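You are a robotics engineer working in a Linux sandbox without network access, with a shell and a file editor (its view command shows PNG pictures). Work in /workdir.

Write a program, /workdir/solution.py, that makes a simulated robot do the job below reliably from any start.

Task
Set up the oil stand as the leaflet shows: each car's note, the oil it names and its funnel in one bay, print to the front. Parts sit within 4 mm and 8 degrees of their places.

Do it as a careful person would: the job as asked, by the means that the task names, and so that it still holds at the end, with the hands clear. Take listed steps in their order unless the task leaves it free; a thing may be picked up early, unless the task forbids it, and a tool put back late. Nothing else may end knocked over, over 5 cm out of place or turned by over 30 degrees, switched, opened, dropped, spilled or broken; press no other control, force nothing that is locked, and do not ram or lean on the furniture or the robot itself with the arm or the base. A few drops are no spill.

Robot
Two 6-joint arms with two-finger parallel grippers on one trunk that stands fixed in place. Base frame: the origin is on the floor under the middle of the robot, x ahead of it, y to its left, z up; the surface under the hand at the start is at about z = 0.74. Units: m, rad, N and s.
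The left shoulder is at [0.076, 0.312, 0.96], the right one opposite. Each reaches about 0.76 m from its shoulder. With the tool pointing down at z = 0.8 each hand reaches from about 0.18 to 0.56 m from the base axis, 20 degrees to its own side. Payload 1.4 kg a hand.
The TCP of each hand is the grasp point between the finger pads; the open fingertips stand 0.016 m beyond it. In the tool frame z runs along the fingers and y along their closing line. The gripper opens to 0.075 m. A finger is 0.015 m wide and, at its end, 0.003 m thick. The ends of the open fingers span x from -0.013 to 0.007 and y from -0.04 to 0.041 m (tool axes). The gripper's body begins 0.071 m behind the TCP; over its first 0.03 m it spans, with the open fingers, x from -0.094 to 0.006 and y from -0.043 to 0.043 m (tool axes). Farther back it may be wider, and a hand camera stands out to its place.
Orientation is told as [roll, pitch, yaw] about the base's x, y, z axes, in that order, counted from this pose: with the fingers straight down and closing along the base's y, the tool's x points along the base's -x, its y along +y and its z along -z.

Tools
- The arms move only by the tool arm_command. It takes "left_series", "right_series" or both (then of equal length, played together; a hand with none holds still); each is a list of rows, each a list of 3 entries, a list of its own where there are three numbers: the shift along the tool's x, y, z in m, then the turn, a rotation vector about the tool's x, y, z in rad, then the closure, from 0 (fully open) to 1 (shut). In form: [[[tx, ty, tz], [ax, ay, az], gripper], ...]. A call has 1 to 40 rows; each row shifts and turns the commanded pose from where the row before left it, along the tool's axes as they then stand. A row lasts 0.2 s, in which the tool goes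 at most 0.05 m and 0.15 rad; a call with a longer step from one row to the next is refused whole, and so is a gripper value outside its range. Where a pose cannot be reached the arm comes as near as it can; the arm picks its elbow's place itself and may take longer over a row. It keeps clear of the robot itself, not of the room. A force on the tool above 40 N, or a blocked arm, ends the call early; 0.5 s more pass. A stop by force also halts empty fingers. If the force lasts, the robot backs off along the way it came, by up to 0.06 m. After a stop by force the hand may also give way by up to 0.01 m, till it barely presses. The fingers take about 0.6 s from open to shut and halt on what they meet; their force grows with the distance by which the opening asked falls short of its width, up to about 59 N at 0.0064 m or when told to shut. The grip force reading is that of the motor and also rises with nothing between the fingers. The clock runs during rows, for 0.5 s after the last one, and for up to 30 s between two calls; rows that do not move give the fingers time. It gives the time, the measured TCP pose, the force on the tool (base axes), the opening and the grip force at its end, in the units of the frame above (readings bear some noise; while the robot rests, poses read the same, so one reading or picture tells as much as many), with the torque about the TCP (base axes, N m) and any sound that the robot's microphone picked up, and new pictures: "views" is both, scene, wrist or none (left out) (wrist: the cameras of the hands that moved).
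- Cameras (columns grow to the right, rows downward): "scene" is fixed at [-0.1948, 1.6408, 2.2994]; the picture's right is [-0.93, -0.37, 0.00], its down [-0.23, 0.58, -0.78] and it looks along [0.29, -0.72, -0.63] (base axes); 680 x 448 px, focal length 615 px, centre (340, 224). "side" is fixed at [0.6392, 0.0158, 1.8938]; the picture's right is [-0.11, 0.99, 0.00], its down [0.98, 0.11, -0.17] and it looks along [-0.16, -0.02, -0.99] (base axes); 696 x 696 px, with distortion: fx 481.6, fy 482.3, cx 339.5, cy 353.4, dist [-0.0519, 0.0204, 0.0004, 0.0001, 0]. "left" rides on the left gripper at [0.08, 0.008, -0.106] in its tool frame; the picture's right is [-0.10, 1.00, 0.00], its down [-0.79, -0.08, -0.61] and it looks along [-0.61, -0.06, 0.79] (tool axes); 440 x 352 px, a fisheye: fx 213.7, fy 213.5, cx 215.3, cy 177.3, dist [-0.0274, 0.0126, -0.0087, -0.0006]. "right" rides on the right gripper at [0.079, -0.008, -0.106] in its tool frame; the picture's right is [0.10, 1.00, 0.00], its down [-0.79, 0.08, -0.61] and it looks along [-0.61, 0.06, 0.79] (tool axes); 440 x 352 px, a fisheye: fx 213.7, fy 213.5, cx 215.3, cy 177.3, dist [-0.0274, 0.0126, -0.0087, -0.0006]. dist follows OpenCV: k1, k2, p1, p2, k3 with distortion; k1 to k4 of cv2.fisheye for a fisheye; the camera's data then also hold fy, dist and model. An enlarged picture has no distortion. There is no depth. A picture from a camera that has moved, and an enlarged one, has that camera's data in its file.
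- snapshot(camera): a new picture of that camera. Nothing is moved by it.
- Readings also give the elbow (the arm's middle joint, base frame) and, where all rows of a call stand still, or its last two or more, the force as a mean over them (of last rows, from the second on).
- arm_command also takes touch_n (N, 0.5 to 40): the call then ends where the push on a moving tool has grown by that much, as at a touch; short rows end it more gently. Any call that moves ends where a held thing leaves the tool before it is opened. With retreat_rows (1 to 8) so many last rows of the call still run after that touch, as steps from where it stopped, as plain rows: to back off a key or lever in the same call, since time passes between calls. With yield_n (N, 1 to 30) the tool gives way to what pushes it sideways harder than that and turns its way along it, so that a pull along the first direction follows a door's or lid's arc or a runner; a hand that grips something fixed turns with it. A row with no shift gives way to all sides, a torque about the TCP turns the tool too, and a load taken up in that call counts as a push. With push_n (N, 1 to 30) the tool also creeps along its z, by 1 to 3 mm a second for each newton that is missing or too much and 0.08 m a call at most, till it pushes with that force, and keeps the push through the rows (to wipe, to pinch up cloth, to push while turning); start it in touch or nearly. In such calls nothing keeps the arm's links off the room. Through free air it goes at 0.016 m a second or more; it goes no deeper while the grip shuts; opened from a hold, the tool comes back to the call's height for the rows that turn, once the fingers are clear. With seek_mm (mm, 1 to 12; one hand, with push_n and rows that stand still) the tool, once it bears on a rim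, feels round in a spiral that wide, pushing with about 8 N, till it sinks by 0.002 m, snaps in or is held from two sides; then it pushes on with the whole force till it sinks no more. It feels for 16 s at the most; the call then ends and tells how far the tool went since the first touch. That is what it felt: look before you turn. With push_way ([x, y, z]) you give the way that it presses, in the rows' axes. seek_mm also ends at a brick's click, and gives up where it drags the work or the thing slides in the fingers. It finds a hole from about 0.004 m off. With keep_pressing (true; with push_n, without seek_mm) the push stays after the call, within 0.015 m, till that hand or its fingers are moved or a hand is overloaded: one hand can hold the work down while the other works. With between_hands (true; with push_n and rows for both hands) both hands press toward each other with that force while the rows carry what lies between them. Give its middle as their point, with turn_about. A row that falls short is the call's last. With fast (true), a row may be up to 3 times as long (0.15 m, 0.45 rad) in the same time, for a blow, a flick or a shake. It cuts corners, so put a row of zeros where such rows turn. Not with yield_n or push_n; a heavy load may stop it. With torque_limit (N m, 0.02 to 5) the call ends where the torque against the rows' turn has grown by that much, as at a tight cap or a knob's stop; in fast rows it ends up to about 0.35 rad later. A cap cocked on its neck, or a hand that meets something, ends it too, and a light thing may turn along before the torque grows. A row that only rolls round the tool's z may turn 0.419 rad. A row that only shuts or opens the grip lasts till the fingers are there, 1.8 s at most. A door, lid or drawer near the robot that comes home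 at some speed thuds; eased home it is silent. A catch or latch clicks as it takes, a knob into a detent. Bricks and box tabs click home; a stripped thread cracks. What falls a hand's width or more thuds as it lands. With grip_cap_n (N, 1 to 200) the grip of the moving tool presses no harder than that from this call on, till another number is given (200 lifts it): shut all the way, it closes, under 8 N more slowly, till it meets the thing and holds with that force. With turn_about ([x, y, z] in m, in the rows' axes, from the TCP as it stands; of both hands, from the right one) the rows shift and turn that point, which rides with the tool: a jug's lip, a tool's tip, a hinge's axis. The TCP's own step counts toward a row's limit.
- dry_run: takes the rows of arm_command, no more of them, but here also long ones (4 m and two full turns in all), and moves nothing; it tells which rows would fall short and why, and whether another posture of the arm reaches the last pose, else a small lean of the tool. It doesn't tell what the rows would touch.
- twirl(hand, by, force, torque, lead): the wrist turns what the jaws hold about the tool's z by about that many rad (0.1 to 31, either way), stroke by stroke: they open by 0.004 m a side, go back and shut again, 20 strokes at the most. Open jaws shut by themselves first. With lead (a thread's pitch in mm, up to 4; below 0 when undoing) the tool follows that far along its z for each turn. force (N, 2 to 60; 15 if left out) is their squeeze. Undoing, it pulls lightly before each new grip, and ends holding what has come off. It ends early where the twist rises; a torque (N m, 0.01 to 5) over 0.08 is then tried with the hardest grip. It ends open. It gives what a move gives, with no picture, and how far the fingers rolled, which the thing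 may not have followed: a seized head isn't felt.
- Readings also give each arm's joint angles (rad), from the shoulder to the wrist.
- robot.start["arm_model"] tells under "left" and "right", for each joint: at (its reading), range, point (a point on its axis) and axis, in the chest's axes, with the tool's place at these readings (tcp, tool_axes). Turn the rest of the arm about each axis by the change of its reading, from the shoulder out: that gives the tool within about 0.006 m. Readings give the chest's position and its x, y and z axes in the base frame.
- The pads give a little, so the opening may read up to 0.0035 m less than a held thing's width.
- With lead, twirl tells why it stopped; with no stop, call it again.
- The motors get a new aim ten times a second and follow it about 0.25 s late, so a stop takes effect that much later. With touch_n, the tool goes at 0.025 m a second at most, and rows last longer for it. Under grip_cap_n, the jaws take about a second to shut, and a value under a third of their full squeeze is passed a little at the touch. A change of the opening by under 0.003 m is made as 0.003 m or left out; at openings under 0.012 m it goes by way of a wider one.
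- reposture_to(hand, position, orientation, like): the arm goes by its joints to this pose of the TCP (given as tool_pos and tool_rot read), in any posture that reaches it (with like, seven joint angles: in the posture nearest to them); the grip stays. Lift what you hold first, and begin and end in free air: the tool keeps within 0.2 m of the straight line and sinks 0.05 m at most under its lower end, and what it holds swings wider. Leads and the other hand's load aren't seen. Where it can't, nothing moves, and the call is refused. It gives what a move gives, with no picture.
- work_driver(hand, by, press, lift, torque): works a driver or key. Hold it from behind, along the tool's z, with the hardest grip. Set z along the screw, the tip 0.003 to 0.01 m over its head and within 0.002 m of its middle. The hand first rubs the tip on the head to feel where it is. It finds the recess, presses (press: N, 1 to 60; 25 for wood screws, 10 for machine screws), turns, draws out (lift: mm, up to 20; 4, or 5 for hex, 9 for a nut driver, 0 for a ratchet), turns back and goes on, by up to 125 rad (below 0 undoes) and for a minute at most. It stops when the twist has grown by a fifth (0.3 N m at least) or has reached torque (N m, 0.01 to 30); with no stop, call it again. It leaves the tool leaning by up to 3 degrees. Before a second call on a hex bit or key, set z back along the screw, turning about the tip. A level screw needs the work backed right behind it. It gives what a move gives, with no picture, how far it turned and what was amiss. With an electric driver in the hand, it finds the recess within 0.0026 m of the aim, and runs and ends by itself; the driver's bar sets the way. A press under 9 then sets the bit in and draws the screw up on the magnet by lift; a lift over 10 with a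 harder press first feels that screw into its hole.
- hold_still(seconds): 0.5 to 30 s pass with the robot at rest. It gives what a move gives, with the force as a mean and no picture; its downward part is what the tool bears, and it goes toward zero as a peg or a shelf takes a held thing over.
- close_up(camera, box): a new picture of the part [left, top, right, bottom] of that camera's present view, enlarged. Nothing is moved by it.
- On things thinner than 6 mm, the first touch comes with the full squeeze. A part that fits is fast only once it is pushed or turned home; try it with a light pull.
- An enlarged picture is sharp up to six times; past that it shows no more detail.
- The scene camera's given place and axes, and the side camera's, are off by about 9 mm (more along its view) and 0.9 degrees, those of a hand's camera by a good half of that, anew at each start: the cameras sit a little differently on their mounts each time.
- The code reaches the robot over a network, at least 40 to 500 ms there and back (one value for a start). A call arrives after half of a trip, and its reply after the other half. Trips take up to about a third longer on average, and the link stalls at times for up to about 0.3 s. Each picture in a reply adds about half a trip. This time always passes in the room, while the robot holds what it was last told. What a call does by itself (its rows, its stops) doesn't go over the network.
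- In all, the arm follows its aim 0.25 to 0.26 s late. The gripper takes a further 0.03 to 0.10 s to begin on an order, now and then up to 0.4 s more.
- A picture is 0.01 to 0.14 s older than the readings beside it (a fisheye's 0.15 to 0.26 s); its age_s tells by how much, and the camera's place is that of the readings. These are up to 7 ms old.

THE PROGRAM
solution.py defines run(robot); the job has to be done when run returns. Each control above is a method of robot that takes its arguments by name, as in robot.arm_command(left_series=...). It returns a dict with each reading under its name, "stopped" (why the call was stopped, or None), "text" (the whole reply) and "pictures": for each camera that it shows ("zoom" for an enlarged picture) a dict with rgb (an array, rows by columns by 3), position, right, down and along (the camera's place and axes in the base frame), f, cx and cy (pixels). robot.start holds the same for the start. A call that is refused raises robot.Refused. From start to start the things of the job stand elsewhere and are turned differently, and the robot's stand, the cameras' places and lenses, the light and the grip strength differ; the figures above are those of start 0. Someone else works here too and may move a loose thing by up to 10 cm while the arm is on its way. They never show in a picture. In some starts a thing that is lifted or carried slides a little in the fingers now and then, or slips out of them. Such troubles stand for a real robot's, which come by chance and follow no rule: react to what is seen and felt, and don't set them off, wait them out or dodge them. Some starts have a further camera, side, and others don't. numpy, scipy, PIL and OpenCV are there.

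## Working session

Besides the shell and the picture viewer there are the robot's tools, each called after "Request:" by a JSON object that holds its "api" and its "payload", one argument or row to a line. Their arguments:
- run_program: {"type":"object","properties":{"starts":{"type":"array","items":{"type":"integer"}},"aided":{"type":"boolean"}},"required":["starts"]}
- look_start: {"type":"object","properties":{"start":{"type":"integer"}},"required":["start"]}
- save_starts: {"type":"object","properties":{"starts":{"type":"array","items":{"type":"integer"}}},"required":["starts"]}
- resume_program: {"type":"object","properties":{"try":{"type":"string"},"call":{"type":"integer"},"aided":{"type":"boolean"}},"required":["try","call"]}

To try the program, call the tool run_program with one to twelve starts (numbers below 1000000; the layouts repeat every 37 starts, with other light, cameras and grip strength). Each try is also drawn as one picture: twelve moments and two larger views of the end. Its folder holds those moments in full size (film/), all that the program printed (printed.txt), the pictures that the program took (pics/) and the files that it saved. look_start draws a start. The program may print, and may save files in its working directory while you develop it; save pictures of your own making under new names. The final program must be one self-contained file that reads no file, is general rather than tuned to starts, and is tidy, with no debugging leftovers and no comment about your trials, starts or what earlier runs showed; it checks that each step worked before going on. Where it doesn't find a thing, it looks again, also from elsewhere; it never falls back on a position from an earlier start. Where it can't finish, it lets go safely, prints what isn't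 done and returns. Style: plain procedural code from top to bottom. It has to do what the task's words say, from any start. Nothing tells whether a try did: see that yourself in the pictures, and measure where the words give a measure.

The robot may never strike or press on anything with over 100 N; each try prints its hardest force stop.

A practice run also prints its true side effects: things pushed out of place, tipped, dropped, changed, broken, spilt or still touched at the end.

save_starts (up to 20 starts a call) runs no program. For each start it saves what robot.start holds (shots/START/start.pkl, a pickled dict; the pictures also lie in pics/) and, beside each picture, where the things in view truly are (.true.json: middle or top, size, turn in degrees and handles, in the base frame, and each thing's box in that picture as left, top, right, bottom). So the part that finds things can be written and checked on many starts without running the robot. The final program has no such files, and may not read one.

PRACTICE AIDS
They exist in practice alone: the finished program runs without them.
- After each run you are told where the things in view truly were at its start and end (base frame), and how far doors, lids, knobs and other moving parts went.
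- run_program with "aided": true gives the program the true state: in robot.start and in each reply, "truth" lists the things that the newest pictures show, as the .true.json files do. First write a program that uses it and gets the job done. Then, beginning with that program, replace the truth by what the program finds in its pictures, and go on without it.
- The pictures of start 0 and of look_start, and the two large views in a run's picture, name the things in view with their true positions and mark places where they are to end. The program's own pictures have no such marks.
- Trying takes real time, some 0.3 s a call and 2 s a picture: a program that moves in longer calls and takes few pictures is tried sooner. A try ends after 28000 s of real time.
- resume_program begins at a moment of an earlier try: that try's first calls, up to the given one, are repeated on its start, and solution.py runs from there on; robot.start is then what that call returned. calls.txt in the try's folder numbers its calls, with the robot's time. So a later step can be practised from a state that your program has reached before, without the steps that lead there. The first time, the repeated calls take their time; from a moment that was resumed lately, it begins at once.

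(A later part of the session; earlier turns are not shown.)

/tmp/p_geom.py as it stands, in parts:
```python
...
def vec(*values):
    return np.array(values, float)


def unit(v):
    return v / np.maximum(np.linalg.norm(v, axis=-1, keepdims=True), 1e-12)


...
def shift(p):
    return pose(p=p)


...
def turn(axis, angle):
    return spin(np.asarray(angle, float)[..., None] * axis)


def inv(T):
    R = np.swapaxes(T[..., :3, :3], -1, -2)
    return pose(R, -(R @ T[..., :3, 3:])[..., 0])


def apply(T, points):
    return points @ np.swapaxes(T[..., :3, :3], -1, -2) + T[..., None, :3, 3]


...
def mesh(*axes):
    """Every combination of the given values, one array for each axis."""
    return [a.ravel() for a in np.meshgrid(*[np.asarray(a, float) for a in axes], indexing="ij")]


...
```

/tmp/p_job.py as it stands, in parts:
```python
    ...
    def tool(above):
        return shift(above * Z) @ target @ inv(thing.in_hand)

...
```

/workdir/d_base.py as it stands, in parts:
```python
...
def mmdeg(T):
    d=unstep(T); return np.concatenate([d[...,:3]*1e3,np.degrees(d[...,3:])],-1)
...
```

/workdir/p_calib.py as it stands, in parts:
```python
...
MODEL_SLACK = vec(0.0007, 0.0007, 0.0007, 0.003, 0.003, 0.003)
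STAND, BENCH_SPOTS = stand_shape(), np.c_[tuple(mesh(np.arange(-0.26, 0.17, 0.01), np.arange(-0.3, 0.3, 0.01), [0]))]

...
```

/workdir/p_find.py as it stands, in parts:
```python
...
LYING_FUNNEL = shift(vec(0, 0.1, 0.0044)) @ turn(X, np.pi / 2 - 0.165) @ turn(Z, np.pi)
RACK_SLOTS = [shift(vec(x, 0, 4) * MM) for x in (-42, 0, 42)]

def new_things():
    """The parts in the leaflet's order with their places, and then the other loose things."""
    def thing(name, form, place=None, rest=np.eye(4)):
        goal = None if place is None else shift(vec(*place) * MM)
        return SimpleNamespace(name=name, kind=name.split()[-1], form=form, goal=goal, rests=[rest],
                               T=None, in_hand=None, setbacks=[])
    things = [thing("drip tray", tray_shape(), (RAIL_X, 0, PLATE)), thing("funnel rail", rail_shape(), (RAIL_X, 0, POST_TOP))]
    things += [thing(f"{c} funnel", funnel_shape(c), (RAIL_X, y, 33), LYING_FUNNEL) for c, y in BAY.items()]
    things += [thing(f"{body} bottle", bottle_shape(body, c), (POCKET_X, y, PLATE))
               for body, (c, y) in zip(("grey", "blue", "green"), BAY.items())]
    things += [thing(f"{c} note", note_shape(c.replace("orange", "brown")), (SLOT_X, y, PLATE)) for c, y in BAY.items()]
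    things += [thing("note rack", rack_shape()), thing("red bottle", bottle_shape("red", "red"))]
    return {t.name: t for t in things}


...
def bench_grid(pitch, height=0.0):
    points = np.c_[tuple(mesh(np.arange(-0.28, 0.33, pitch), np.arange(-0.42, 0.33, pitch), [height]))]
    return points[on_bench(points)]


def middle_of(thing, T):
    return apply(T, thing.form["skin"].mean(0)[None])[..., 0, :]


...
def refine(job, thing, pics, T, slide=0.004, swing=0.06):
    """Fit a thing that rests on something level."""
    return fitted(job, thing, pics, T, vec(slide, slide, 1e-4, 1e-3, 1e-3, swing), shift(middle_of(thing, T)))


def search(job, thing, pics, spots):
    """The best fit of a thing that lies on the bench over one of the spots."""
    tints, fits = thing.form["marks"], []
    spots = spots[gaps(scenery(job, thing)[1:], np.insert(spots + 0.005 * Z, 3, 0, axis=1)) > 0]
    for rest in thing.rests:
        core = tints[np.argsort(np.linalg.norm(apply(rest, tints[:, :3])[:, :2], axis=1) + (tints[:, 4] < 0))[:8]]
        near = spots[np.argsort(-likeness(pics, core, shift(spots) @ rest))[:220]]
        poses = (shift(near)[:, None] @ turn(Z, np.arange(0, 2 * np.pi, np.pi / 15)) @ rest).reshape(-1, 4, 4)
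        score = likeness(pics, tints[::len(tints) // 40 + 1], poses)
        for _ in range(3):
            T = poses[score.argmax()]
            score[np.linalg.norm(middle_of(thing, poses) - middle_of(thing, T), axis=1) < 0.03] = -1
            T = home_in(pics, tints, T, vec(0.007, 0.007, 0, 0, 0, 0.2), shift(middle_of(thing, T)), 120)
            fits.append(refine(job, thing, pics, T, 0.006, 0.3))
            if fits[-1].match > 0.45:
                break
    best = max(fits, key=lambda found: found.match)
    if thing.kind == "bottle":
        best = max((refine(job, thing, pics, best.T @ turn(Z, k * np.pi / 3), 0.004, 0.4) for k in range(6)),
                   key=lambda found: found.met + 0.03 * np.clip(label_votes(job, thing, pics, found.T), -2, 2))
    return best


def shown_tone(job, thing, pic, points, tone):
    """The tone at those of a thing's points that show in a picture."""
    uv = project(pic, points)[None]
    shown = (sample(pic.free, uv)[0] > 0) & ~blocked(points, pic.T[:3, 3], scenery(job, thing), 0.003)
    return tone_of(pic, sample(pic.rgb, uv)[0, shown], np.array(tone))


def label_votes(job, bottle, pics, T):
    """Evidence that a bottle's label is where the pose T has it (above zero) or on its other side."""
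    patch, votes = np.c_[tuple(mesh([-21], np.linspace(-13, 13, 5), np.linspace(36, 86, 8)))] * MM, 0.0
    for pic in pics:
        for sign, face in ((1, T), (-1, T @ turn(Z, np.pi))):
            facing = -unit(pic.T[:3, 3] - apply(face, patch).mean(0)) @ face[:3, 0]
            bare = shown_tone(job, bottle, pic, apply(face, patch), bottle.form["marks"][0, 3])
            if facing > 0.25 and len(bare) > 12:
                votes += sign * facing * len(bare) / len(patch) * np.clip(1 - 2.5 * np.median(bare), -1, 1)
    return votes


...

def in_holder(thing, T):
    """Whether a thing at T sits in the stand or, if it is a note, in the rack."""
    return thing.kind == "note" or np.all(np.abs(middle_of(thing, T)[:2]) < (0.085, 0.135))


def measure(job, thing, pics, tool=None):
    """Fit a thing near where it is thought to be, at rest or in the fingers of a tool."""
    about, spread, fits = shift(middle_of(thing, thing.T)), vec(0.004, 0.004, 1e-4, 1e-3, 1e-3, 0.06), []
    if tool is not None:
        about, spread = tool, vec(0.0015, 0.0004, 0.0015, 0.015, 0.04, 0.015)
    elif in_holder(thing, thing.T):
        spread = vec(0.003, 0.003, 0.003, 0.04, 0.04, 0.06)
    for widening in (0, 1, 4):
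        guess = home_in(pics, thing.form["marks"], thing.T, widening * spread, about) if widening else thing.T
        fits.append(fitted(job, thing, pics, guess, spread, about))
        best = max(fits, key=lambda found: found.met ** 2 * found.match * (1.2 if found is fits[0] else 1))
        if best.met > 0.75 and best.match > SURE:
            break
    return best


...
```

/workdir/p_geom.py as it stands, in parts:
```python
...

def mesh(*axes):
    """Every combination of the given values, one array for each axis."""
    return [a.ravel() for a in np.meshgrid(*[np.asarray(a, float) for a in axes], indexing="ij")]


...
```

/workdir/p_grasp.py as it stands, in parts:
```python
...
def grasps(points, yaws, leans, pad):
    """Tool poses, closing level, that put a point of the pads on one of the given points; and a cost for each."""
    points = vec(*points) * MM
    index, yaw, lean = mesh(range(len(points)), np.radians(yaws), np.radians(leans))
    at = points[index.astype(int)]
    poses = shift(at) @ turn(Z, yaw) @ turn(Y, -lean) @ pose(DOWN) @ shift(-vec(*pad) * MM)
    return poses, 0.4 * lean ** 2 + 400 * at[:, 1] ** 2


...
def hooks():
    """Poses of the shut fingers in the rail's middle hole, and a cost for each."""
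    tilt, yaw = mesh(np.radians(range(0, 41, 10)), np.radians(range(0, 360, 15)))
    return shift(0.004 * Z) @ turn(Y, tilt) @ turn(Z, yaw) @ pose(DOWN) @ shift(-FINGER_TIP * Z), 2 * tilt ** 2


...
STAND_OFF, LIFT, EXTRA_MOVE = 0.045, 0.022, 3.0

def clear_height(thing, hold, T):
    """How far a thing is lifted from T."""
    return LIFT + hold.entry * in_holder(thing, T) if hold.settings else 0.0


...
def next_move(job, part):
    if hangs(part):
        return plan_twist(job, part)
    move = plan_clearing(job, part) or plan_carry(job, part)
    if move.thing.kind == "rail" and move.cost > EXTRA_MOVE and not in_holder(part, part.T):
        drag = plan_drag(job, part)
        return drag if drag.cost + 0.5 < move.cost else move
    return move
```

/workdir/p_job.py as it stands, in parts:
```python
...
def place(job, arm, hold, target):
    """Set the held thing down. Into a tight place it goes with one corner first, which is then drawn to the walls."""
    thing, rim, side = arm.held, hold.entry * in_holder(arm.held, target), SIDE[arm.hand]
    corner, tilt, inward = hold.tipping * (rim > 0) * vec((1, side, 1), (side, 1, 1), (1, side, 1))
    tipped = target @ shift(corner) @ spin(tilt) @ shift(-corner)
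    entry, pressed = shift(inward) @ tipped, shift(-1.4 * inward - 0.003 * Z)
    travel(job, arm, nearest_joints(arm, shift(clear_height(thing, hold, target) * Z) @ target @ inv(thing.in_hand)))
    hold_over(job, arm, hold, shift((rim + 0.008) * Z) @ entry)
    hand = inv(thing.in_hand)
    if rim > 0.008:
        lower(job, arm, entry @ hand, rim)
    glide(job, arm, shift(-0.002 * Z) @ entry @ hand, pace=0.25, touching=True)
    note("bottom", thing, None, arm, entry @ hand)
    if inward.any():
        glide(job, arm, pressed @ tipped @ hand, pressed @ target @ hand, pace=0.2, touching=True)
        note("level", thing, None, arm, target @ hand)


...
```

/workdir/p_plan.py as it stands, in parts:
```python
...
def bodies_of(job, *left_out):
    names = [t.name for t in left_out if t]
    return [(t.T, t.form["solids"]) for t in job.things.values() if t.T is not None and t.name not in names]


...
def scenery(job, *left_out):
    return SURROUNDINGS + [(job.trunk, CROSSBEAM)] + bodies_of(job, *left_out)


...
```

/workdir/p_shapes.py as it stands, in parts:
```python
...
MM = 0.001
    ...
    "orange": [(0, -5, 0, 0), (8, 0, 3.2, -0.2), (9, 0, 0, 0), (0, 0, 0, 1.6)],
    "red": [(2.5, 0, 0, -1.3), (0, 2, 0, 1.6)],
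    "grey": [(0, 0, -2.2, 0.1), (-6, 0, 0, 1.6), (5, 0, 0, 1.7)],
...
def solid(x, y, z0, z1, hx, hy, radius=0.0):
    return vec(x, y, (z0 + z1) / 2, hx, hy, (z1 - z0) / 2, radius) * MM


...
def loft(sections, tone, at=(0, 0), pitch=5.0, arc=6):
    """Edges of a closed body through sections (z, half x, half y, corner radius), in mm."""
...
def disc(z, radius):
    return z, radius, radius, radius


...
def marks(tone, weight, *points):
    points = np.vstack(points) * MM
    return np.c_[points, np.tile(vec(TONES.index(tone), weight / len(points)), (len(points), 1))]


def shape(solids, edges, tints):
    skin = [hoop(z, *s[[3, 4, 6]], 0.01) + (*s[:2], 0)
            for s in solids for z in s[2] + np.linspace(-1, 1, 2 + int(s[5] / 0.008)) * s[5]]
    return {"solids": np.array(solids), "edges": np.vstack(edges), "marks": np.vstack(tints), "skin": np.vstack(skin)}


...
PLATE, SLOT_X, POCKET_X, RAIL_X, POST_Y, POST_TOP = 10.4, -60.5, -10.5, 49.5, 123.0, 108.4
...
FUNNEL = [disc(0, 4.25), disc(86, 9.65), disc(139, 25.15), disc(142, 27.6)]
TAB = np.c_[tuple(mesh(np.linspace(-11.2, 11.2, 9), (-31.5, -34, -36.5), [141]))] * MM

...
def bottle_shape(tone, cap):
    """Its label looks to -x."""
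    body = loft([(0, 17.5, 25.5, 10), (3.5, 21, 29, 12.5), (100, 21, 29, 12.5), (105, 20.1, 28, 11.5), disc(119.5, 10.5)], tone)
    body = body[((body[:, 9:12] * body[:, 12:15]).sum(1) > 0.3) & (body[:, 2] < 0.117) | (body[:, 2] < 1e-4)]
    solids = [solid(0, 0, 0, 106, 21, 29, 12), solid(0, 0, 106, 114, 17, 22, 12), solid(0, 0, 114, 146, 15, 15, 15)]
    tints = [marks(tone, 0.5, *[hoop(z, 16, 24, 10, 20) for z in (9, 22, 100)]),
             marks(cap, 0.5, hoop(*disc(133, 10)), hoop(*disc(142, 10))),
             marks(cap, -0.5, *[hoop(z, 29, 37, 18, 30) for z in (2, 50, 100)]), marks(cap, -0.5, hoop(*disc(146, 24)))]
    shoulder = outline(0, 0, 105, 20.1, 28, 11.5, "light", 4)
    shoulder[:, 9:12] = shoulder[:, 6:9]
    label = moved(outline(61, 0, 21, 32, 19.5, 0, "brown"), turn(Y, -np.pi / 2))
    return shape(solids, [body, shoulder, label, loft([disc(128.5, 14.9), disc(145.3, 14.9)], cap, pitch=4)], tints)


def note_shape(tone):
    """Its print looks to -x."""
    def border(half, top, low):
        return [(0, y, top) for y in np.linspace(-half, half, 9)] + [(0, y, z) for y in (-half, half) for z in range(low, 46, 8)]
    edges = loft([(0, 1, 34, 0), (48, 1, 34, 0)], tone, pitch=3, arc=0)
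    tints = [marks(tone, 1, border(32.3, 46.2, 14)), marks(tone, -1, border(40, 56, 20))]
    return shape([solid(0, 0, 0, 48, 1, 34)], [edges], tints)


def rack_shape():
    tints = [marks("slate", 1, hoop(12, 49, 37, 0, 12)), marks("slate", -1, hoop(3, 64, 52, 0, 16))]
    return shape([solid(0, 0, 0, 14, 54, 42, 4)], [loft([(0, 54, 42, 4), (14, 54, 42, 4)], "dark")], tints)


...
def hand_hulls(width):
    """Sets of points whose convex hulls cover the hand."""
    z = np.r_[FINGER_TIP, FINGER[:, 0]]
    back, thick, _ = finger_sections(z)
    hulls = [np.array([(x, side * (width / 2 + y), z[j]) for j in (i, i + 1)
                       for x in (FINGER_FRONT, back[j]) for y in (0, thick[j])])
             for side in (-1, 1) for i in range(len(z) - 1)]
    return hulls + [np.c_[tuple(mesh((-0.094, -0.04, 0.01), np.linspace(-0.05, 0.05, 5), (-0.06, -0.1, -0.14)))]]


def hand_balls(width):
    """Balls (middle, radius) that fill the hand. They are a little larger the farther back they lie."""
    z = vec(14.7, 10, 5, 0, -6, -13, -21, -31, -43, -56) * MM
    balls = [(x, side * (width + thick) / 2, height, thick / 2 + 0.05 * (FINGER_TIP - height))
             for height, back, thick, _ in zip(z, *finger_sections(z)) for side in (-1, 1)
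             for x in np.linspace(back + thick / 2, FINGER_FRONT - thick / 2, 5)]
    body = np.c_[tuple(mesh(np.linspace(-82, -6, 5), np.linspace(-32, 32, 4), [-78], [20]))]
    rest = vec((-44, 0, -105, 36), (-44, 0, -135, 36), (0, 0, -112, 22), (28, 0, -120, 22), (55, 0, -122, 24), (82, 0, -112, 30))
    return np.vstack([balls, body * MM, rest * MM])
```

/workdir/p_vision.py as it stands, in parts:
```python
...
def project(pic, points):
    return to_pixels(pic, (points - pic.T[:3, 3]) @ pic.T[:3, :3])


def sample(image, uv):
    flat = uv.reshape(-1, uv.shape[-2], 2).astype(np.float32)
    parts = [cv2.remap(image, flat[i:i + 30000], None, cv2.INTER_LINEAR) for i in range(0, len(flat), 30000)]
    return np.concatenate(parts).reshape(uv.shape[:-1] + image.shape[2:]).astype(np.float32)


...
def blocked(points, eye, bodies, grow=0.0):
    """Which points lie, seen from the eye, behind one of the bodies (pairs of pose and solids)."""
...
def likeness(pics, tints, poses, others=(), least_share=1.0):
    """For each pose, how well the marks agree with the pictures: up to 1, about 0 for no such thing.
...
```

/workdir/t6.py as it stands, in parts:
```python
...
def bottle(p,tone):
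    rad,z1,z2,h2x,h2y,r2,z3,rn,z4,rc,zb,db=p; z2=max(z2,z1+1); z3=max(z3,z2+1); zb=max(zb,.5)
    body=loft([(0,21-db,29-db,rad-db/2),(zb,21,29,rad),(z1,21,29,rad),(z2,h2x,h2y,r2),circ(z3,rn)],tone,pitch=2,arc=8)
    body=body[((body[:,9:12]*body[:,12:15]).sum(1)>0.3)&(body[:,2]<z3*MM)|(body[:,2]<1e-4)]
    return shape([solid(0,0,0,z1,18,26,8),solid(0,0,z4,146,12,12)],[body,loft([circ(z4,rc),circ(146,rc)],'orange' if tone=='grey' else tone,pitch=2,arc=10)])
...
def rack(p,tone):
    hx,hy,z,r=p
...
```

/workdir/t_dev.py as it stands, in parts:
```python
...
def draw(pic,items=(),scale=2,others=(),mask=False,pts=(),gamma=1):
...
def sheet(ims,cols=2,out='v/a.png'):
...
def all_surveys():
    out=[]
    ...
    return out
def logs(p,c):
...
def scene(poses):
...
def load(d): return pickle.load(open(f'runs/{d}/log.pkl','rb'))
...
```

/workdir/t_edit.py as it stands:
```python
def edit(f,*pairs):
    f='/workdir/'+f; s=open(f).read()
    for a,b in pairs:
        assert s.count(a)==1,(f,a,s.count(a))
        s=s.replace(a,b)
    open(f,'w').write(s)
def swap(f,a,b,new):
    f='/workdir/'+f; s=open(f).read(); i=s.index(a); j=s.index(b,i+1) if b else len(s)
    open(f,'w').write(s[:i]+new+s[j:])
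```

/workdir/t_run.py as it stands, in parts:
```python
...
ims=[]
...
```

View /workdir/v/a.png

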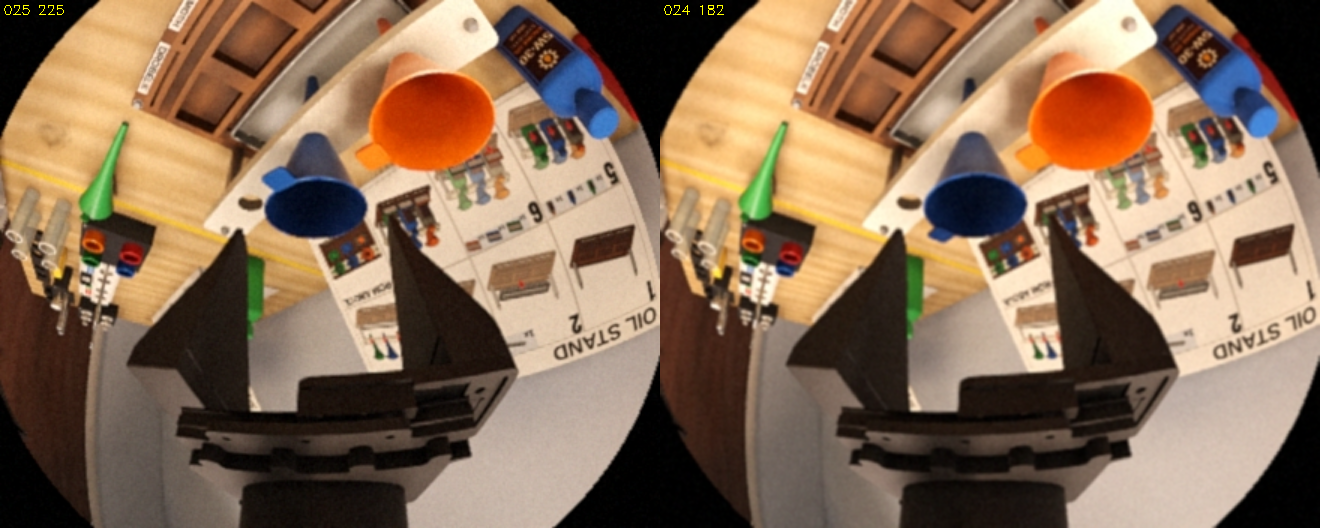

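```bash
cd /workdir && cat > t4.py <<'EOF'
def q(v): return np.quantile(v,[.1,.5,.9],axis=0).T.round(2).tolist()
for d,job in all_surveys():
    n=job.things['orange note']; band=[];back=[];st=[]
    for p in job.pics:
        eye=p.T[:3,3]
        def take(P,oth):
            uv=project(p,P)[None]; ok=(sample(p.free,uv)[0]>0)&~blocked(P,eye,oth,0.002)
            return logs(p,sample(p.rgb,uv)[0,ok])
        v=unit(eye-n.T[:3,3]); dist=np.linalg.norm(eye-n.T[:3,3])
        oth=bodies_of(job,n)
        if dist<0.42:
            if v[0]<-0.3: band.append(take(apply(n.T,np.c_[tuple(mesh([-1],np.linspace(-28,28,12),[44]))]*MM),oth))
            if v[0]>0.3: back.append(take(apply(n.T,np.c_[tuple(mesh([1],np.linspace(-28,28,12),[30,40]))]*MM),oth))
        st.append(take(np.c_[tuple(mesh(np.linspace(-68,20,14),np.linspace(-110,110,20),[20]))]*MM,bodies_of(job)))
    print(d[5:16],'stand',q(np.vstack(st)))
    for nm,a in (('band',band),('back',back)):
        if a and len(np.vstack(a)): print('            ',nm,q(np.vstack(a)))
L=load('025_start17')
T=shift(vec(-60.5,79,10.4)*MM)@turn(Y,-np.radians(5.5))
p=L[37][4]
for y in (-25,0,20):
    print(logs(p,sample(p.rgb,project(p,apply(T,np.c_[tuple(mesh(np.arange(-6,6.1,1),[y],[47]))]*MM))[None])[0]).T)
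EOF
./mk t4.py
```

```text
011_start0/ stand [[0.19, 0.27, 0.52], [-0.61, -0.22, -0.08], [-1.7, -0.63, -0.32]]
             band [[0.39, 0.42, 0.43], [-0.3, -0.25, -0.18], [-0.66, -0.62, -0.54]]
012_start1/ stand [[0.18, 0.29, 0.59], [-0.55, -0.17, 0.01], [-1.82, -0.67, -0.22]]
             band [[0.52, 0.57, 0.61], [-0.64, -0.52, -0.4], [-0.93, -0.76, -0.64]]
012_start16 stand [[0.2, 0.28, 0.54], [-0.6, -0.17, -0.03], [-1.71, -0.63, -0.28]]
012_start17 stand [[0.19, 0.27, 0.52], [-0.5, -0.16, -0.05], [-1.64, -0.58, -0.27]]
             band [[0.62, 0.63, 0.65], [-0.66, -0.6, -0.58], [-1.06, -0.93, -0.86]]
012_start24 stand [[0.19, 0.28, 0.54], [-0.53, -0.17, -0.02], [-1.78, -0.64, -0.27]]
             band [[0.32, 0.58, 0.62], [-0.66, -0.5, -0.18], [-0.9, -0.78, -0.48]]
012_start27 stand [[0.14, 0.25, 0.53], [-0.61, -0.16, 0.04], [-1.48, -0.5, -0.11]]
             band [[0.58, 0.6, 0.63], [-0.71, -0.61, -0.52], [-0.97, -0.9, -0.82]]
012_start3/ stand [[0.18, 0.28, 0.58], [-0.56, -0.16, -0.0], [-1.8, -0.63, -0.26]]
             band [[0.57, 0.59, 0.62], [-0.56, -0.45, -0.39], [-1.06, -1.0, -0.9]]
012_start40 stand [[0.15, 0.24, 0.55], [-0.54, -0.15, 0.01], [-1.66, -0.51, -0.1]]
             band [[0.65, 0.71, 0.72], [-0.72, -0.65, -0.63], [-1.22, -1.17, -1.05]]
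012_start7/ stand [[0.15, 0.25, 0.48], [-0.51, -0.17, -0.02], [-1.74, -0.58, -0.25]]
             band [[0.3, 0.45, 0.49], [-0.28, -0.22, -0.14], [-0.88, -0.79, -0.58]]
             back [[0.65, 0.7, 0.76], [-0.93, -0.81, -0.65], [-1.78, -1.57, -1.4]]
014_start2/ stand [[0.18, 0.26, 0.57], [-0.63, -0.21, -0.08], [-1.78, -0.57, -0.27]]
018_start0/ stand [[0.18, 0.28, 0.52], [-0.64, -0.23, -0.07], [-1.71, -0.65, -0.31]]
             band [[0.38, 0.43, 0.46], [-0.32, -0.24, -0.12], [-0.67, -0.63, -0.56]]
018_start2/ stand [[0.15, 0.25, 0.53], [-0.53, -0.18, -0.03], [-1.63, -0.52, -0.24]]
[[ 0.33  0.33  0.35  0.35  0.35  0.41  0.43  0.41  0.31  0.23  0.21  0.21  0.21]
 [-0.06 -0.07 -0.08 -0.11 -0.19 -0.28 -0.32 -0.21 -0.05  0.02  0.06  0.05  0.05]
 [-0.89 -0.89 -0.93 -0.8  -0.59 -0.48 -0.47 -0.54 -0.53 -0.5  -0.49 -0.51 -0.51]]
[[ 0.35  0.37  0.4   0.4   0.37  0.34  0.31  0.3   0.28  0.22  0.18  0.17  0.2 ]
 [-0.08 -0.1  -0.13 -0.19 -0.32 -0.4  -0.4  -0.3  -0.15 -0.01  0.08  0.09  0.07]
 [-1.18 -1.18 -1.18 -1.02 -0.69 -0.41 -0.28 -0.34 -0.51 -0.58 -0.58 -0.59 -0.66]]
[[ 0.43  0.43  0.44  0.41  0.4   0.43  0.46  0.46  0.41  0.32  0.29  0.28  0.3 ]
 [-0.17 -0.19 -0.22 -0.25 -0.25 -0.33 -0.38 -0.33 -0.22 -0.09  0.01  0.03  0.02]
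 [-1.35 -1.33 -1.3  -1.03 -0.7  -0.51 -0.48 -0.63 -0.85 -0.92 -0.91 -0.89 -0.97]]
```

```bash
cd /workdir && cat > t4e.py <<'EOF'
from t_edit import *
edit('p_shapes.py',
('''    "red": [''','''    "vivid": [(3.3, -3.3, 1.65, -0.65), (0, 0, 0, 1.6)],
    "red": ['''),
('''    return shape(solids, [body, shoulder, label, loft([disc(128.5, 14.9), disc(145.3, 14.9)], cap, pitch=4)], tints)''',
'''    edges = [body, shoulder, label, loft([disc(128.5, 14.9), disc(145.3, 14.9)], cap, pitch=4)]
    return {**shape(solids, edges, tints), "print": dots([-21], np.linspace(-13, 13, 5), np.linspace(36, 86, 8)) * MM}'''),
('''TAB = np.c_[tuple(mesh(np.linspace(-11.2, 11.2, 9), (-31.5, -34, -36.5), [141]))] * MM''',
 '''TAB = dots(np.linspace(-11.2, 11.2, 9), (-31.5, -34, -36.5), [141]) * MM'''),
('''np.c_[tuple(mesh((-0.094, -0.04, 0.01), np.linspace(-0.05, 0.05, 5), (-0.06, -0.1, -0.14)))]''','''dots((-0.094, -0.04, 0.01), np.linspace(-0.05, 0.05, 5), (-0.06, -0.1, -0.14))'''),
('''np.c_[tuple(mesh(np.linspace(-82, -6, 5), np.linspace(-32, 32, 4), [-78], [20]))]''','''dots(np.linspace(-82, -6, 5), np.linspace(-32, 32, 4), [-78], [20])'''),
)
swap('p_shapes.py','def note_shape','def rack_shape','''def note_shape(tone):
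    """Its print looks to -x."""
    top = np.linspace(-30, 30, 9)
    edges = loft([(0, 1, 34, 0), (48, 1, 34, 0)], tone, pitch=2, arc=0)
    tints = [marks(tone, 1, dots([0], top, [46.5])), marks(tone, -1, dots((-7, 7), top, [56]), dots([0], (-43, 43), (40, 48)))]
    return {**shape([solid(0, 0, 0, 48, 1, 34)], [edges], tints), "print": dots([-1], top * 0.8, (21, 25, 29, 33)) * MM}


''')
edit('p_geom.py',('''def mesh(*axes):
    """Every combination of the given values, one array for each axis."""
    return [a.ravel() for a in np.meshgrid(*[np.asarray(a, float) for a in axes], indexing="ij")]''',
'''def dots(*axes):
    """Every combination of the given values, one in each row."""
    return np.stack(np.meshgrid(*[np.asarray(a, float) for a in axes], indexing="ij"), -1).reshape(-1, len(axes))'''))
edit('p_calib.py',('np.c_[tuple(mesh(np.arange(-0.26, 0.17, 0.01), np.arange(-0.3, 0.3, 0.01), [0]))]','dots(np.arange(-0.26, 0.17, 0.01), np.arange(-0.3, 0.3, 0.01), [0])'))
edit('p_grasp.py',('mesh(range(len(points)), np.radians(yaws), np.radians(leans))','dots(range(len(points)), np.radians(yaws), np.radians(leans)).T'),
('mesh(np.radians(range(0, 41, 10)), np.radians(range(0, 360, 15)))','np.radians(dots(range(0, 41, 10), range(0, 360, 15)).T)'),
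('not in_holder(part, part.T)','not in_stand(part, part.T)'),
('''def clear_height(thing, hold, T):
    """How far a thing is lifted from T."""
    return LIFT + hold.entry * in_holder(thing, T) if hold.settings else 0.0''',
'''def sunk(thing, hold, T):
    """How deep a thing at T sits in the stand or, if it is a note, in the rack."""
    return hold.entry * (thing.kind == "note" or in_stand(thing, T))


def clear_height(thing, hold, T):
    """How far a thing is lifted from T."""
    return LIFT + sunk(thing, hold, T) if hold.settings else 0.0'''))
edit('p_find.py',('np.c_[tuple(mesh(np.arange(-0.28, 0.33, pitch), np.arange(-0.42, 0.33, pitch), [height]))]','dots(np.arange(-0.28, 0.33, pitch), np.arange(-0.42, 0.33, pitch), [height])'),
('''note_shape(c.replace("orange", "brown")), (SLOT_X, y, PLATE))''','''note_shape(c.replace("orange", "vivid")), (SLOT_X, y, PLATE), LYING_NOTE)'''),
('''RACK_SLOTS =''','''LYING_NOTE = shift(vec(-24, 0, 1) * MM) @ turn(Y, np.pi / 2)
RACK_SLOTS ='''),
('''def label_votes(job, bottle, pics, T):
    """Evidence that a bottle's label is where the pose T has it (above zero) or on its other side."""
    patch, votes = np.c_[tuple(mesh([-21], np.linspace(-13, 13, 5), np.linspace(36, 86, 8)))] * MM, 0.0''',
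'''def print_votes(job, thing, pics, T):
    """Evidence that a thing's print is where the pose T has it (above zero) or on its other side."""
    patch, votes = thing.form["print"], 0.0'''),
('shown_tone(job, bottle, pic, apply(face, patch), bottle.form["marks"][0, 3])','shown_tone(job, thing, pic, apply(face, patch), thing.form["marks"][0, 3])'),
('np.clip(label_votes(','np.clip(print_votes('),
('''def in_holder(thing, T):
    """Whether a thing at T sits in the stand or, if it is a note, in the rack."""
    return thing.kind == "note" or np.all(''','''def in_stand(thing, T):
    return np.all('''),
('elif in_holder(thing, thing.T):','elif in_stand(thing, thing.T):'))
edit('p_job.py',('hold.entry * in_holder(arm.held, target)','sunk(arm.held, hold, target)'))
for f in ('d_base.py','t5.py','t3.py'):
    s=open(f).read().replace('in_holder','in_stand'); open(f,'w').write(s)
EOF
python t4e.py; grep -n "mesh(" p_*.py; cat > t4.py <<'EOF'
L=load('025_start17'); ims=[]
for i in (33,34,35,36,37,38,41,48):
    tag,name,T,T0,pic,poses,tr=L[i]
    job=scene(poses); th=job.things[name]
    th.T=T0 if i<38 else th.goal@turn(Y,-0.1)
    if i==37: th.T=th.goal@turn(Y,-0.1)@shift(vec(1.3,2,.3)*MM)
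    if i==36: th.T=pic.tool@inv(L[35][4].tool)@L[35][3]
    f=measure(job,th,[pic],pic.tool if tag=='in hand' else None)
    print(i,tag,'%.2f %.2f %d'%(f.match,f.met,f.count),cen(th,th.T),cen(th,f.T),mmdeg(f.T)[3:],tr,'votes %.2f'%print_votes(job,th,[pic],f.T))
    im=draw(pic,[(th.form,f.T,(0,255,255))],4,scenery(job,th)); u=(project(pic,middle_of(th,f.T)[None])[0]*4).astype(int)
    ims.append(im[max(u[1]-240,0):u[1]+240,max(u[0]-200,0):u[0]+200])
sheet(ims,4)
for d,job in all_surveys():
    slots=job.things['note rack'].T@np.array(RACK_SLOTS); out=[]
    for t in job.things.values():
        if t.kind=='note':
            fs=[refine(job,t,job.pics,T,.002,.02) for T in slots]
            out.append(' '.join('%.2f'%f.match for f in fs)+' v %.1f'%print_votes(job,t,job.pics,max(fs,key=lambda f:f.match).T)+' L '+' '.join('%.2f'%x for x in likeness(job.pics,t.form['marks'],slots)))
    print(d[5:16],' | '.join(out))
EOF
./mk t4.py
```

```text
33 pre-grasp 0.74 0.97 36 [-25.8 215.1  28. ] [-24.7 214.9  28. ] [-0.01  0.01 -0.02] true [-25.5 215.   28. ] yaw -90 tilt 0 votes 0.00
34 in hand 0.98 0.98 39 [-28.6 215.8  58.3] [-28.  215.   59.1] [-0.64 -0.21  0.28] true [-28.5 215.   60. ] yaw -90 tilt 1 votes 0.00
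35 in hand 0.96 0.96 39 [-63.8  76.7  67. ] [-61.9  77.4  67.5] [-0.48 -8.88  0.94] true [-64.5  78.   70. ] yaw -89 tilt 5 votes 0.00
36 in hand 0.90 0.90 39 [-64.4  76.3  57.3] [-62.4  76.8  57.8] [-9.71 -8.65  0.85] true [-64.5  78.   60. ] yaw -90 tilt 10 votes 0.00
37 find 0.95 0.95 31 [-61.6  80.   34.7] [-62.4  78.   35.1] [ 0.33 -5.92 -0.04] true [-62.5  79.   34. ] yaw -90 tilt 6 votes 0.00
38 find 0.46 0.95 36 [-62.9  78.   34.3] [-55.   77.2  38.1] [ -9.63 -21.16  -5.99] true [-62.5  79.   34. ] yaw -90 tilt 6 votes 0.30
41 find 0.49 0.62 72 [-62.9  78.   34.3] [-62.3  77.5  34.2] [-1.36 -6.56  0.64] true [-62.5  79.   34. ] yaw -90 tilt 6 votes 0.41
48 find 0.52 0.58 76 [-62.9  78.   34.3] [-63.7  78.5  36.3] [-0.37 -5.71 -0.72] true [-62.5  79.   34. ] yaw -90 tilt 6 votes 0.67
011_start0/ 0.00 0.22 0.00 v 3.9 L 0.00 0.22 0.00 | 0.32 0.00 0.00 v 3.7 L 0.44 -0.00 -0.18 | 0.00 0.00 0.47 v 4.0 L -0.00 -0.00 0.67
012_start1/ 0.00 0.47 0.00 v 3.3 L -0.02 0.48 -0.07 | 0.46 0.00 0.01 v 3.8 L 0.55 -0.02 0.02 | 0.00 0.00 0.61 v 2.9 L -0.01 -0.01 0.71
012_start16 0.00 0.19 0.00 v 3.4 L -0.02 0.34 -0.03 | 0.33 0.00 0.02 v 2.6 L 0.47 -0.00 0.01 | 0.00 0.00 0.55 v 3.6 L -0.01 -0.01 0.68
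012_start17 0.00 0.15 0.00 v 2.4 L -0.01 0.12 -0.00 | 0.17 0.00 0.00 v 0.7 L 0.22 0.00 0.01 | 0.00 0.00 0.61 v 2.9 L -0.00 -0.01 0.62
012_start24 0.00 0.31 0.00 v 3.6 L 0.00 0.27 -0.00 | 0.34 0.00 0.01 v 2.9 L 0.41 -0.00 0.02 | 0.00 0.00 0.60 v 3.8 L -0.00 -0.00 0.69
012_start27 0.00 0.23 0.00 v 3.2 L -0.02 0.35 -0.02 | 0.30 0.00 0.00 v 3.3 L 0.46 -0.01 -0.07 | 0.00 0.00 0.49 v 2.9 L -0.01 -0.05 0.58
012_start3/ 0.00 0.26 0.00 v 2.4 L -0.02 0.31 -0.05 | 0.30 0.00 0.06 v 3.4 L 0.43 -0.03 -0.01 | 0.00 0.00 0.56 v 2.1 L -0.01 -0.02 0.67
012_start40 0.00 0.17 0.00 v 3.0 L -0.02 0.25 -0.05 | 0.30 0.00 0.00 v 3.6 L 0.46 -0.01 -0.01 | 0.00 0.00 0.52 v 3.0 L -0.00 -0.05 0.57
012_start7/ 0.00 0.18 0.00 v 3.6 L 0.00 0.21 0.00 | 0.29 0.00 0.00 v 2.4 L 0.42 -0.01 0.01 | 0.00 0.00 0.61 v 3.8 L 0.00 -0.00 0.62Traceback (most recent call last):
  File "/workdir/t_run_6357.py", line 1673, in <module>
    out.append(' '.join('%.2f'%f.match for f in fs)+' v %.1f'%print_votes(job,t,job.pics,max(fs,key=lambda f:f.match).T)+' L '+' '.join('%.2f'%x for x in likeness(job.pics,t.form['marks'],slots)))
                                                              ~~~~~~~~~~~^^^^^^^^^^^^^^^^^^^^^^^^^^^^^^^^^^^^^^^^^^^^^^^
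  File "/workdir/t_run_6357.py", line 1058, in print_votes
    patch, votes = thing.form["print"], 0.0
                   ~~~~~~~~~~^^^^^^^^^
KeyError: 'print'
```

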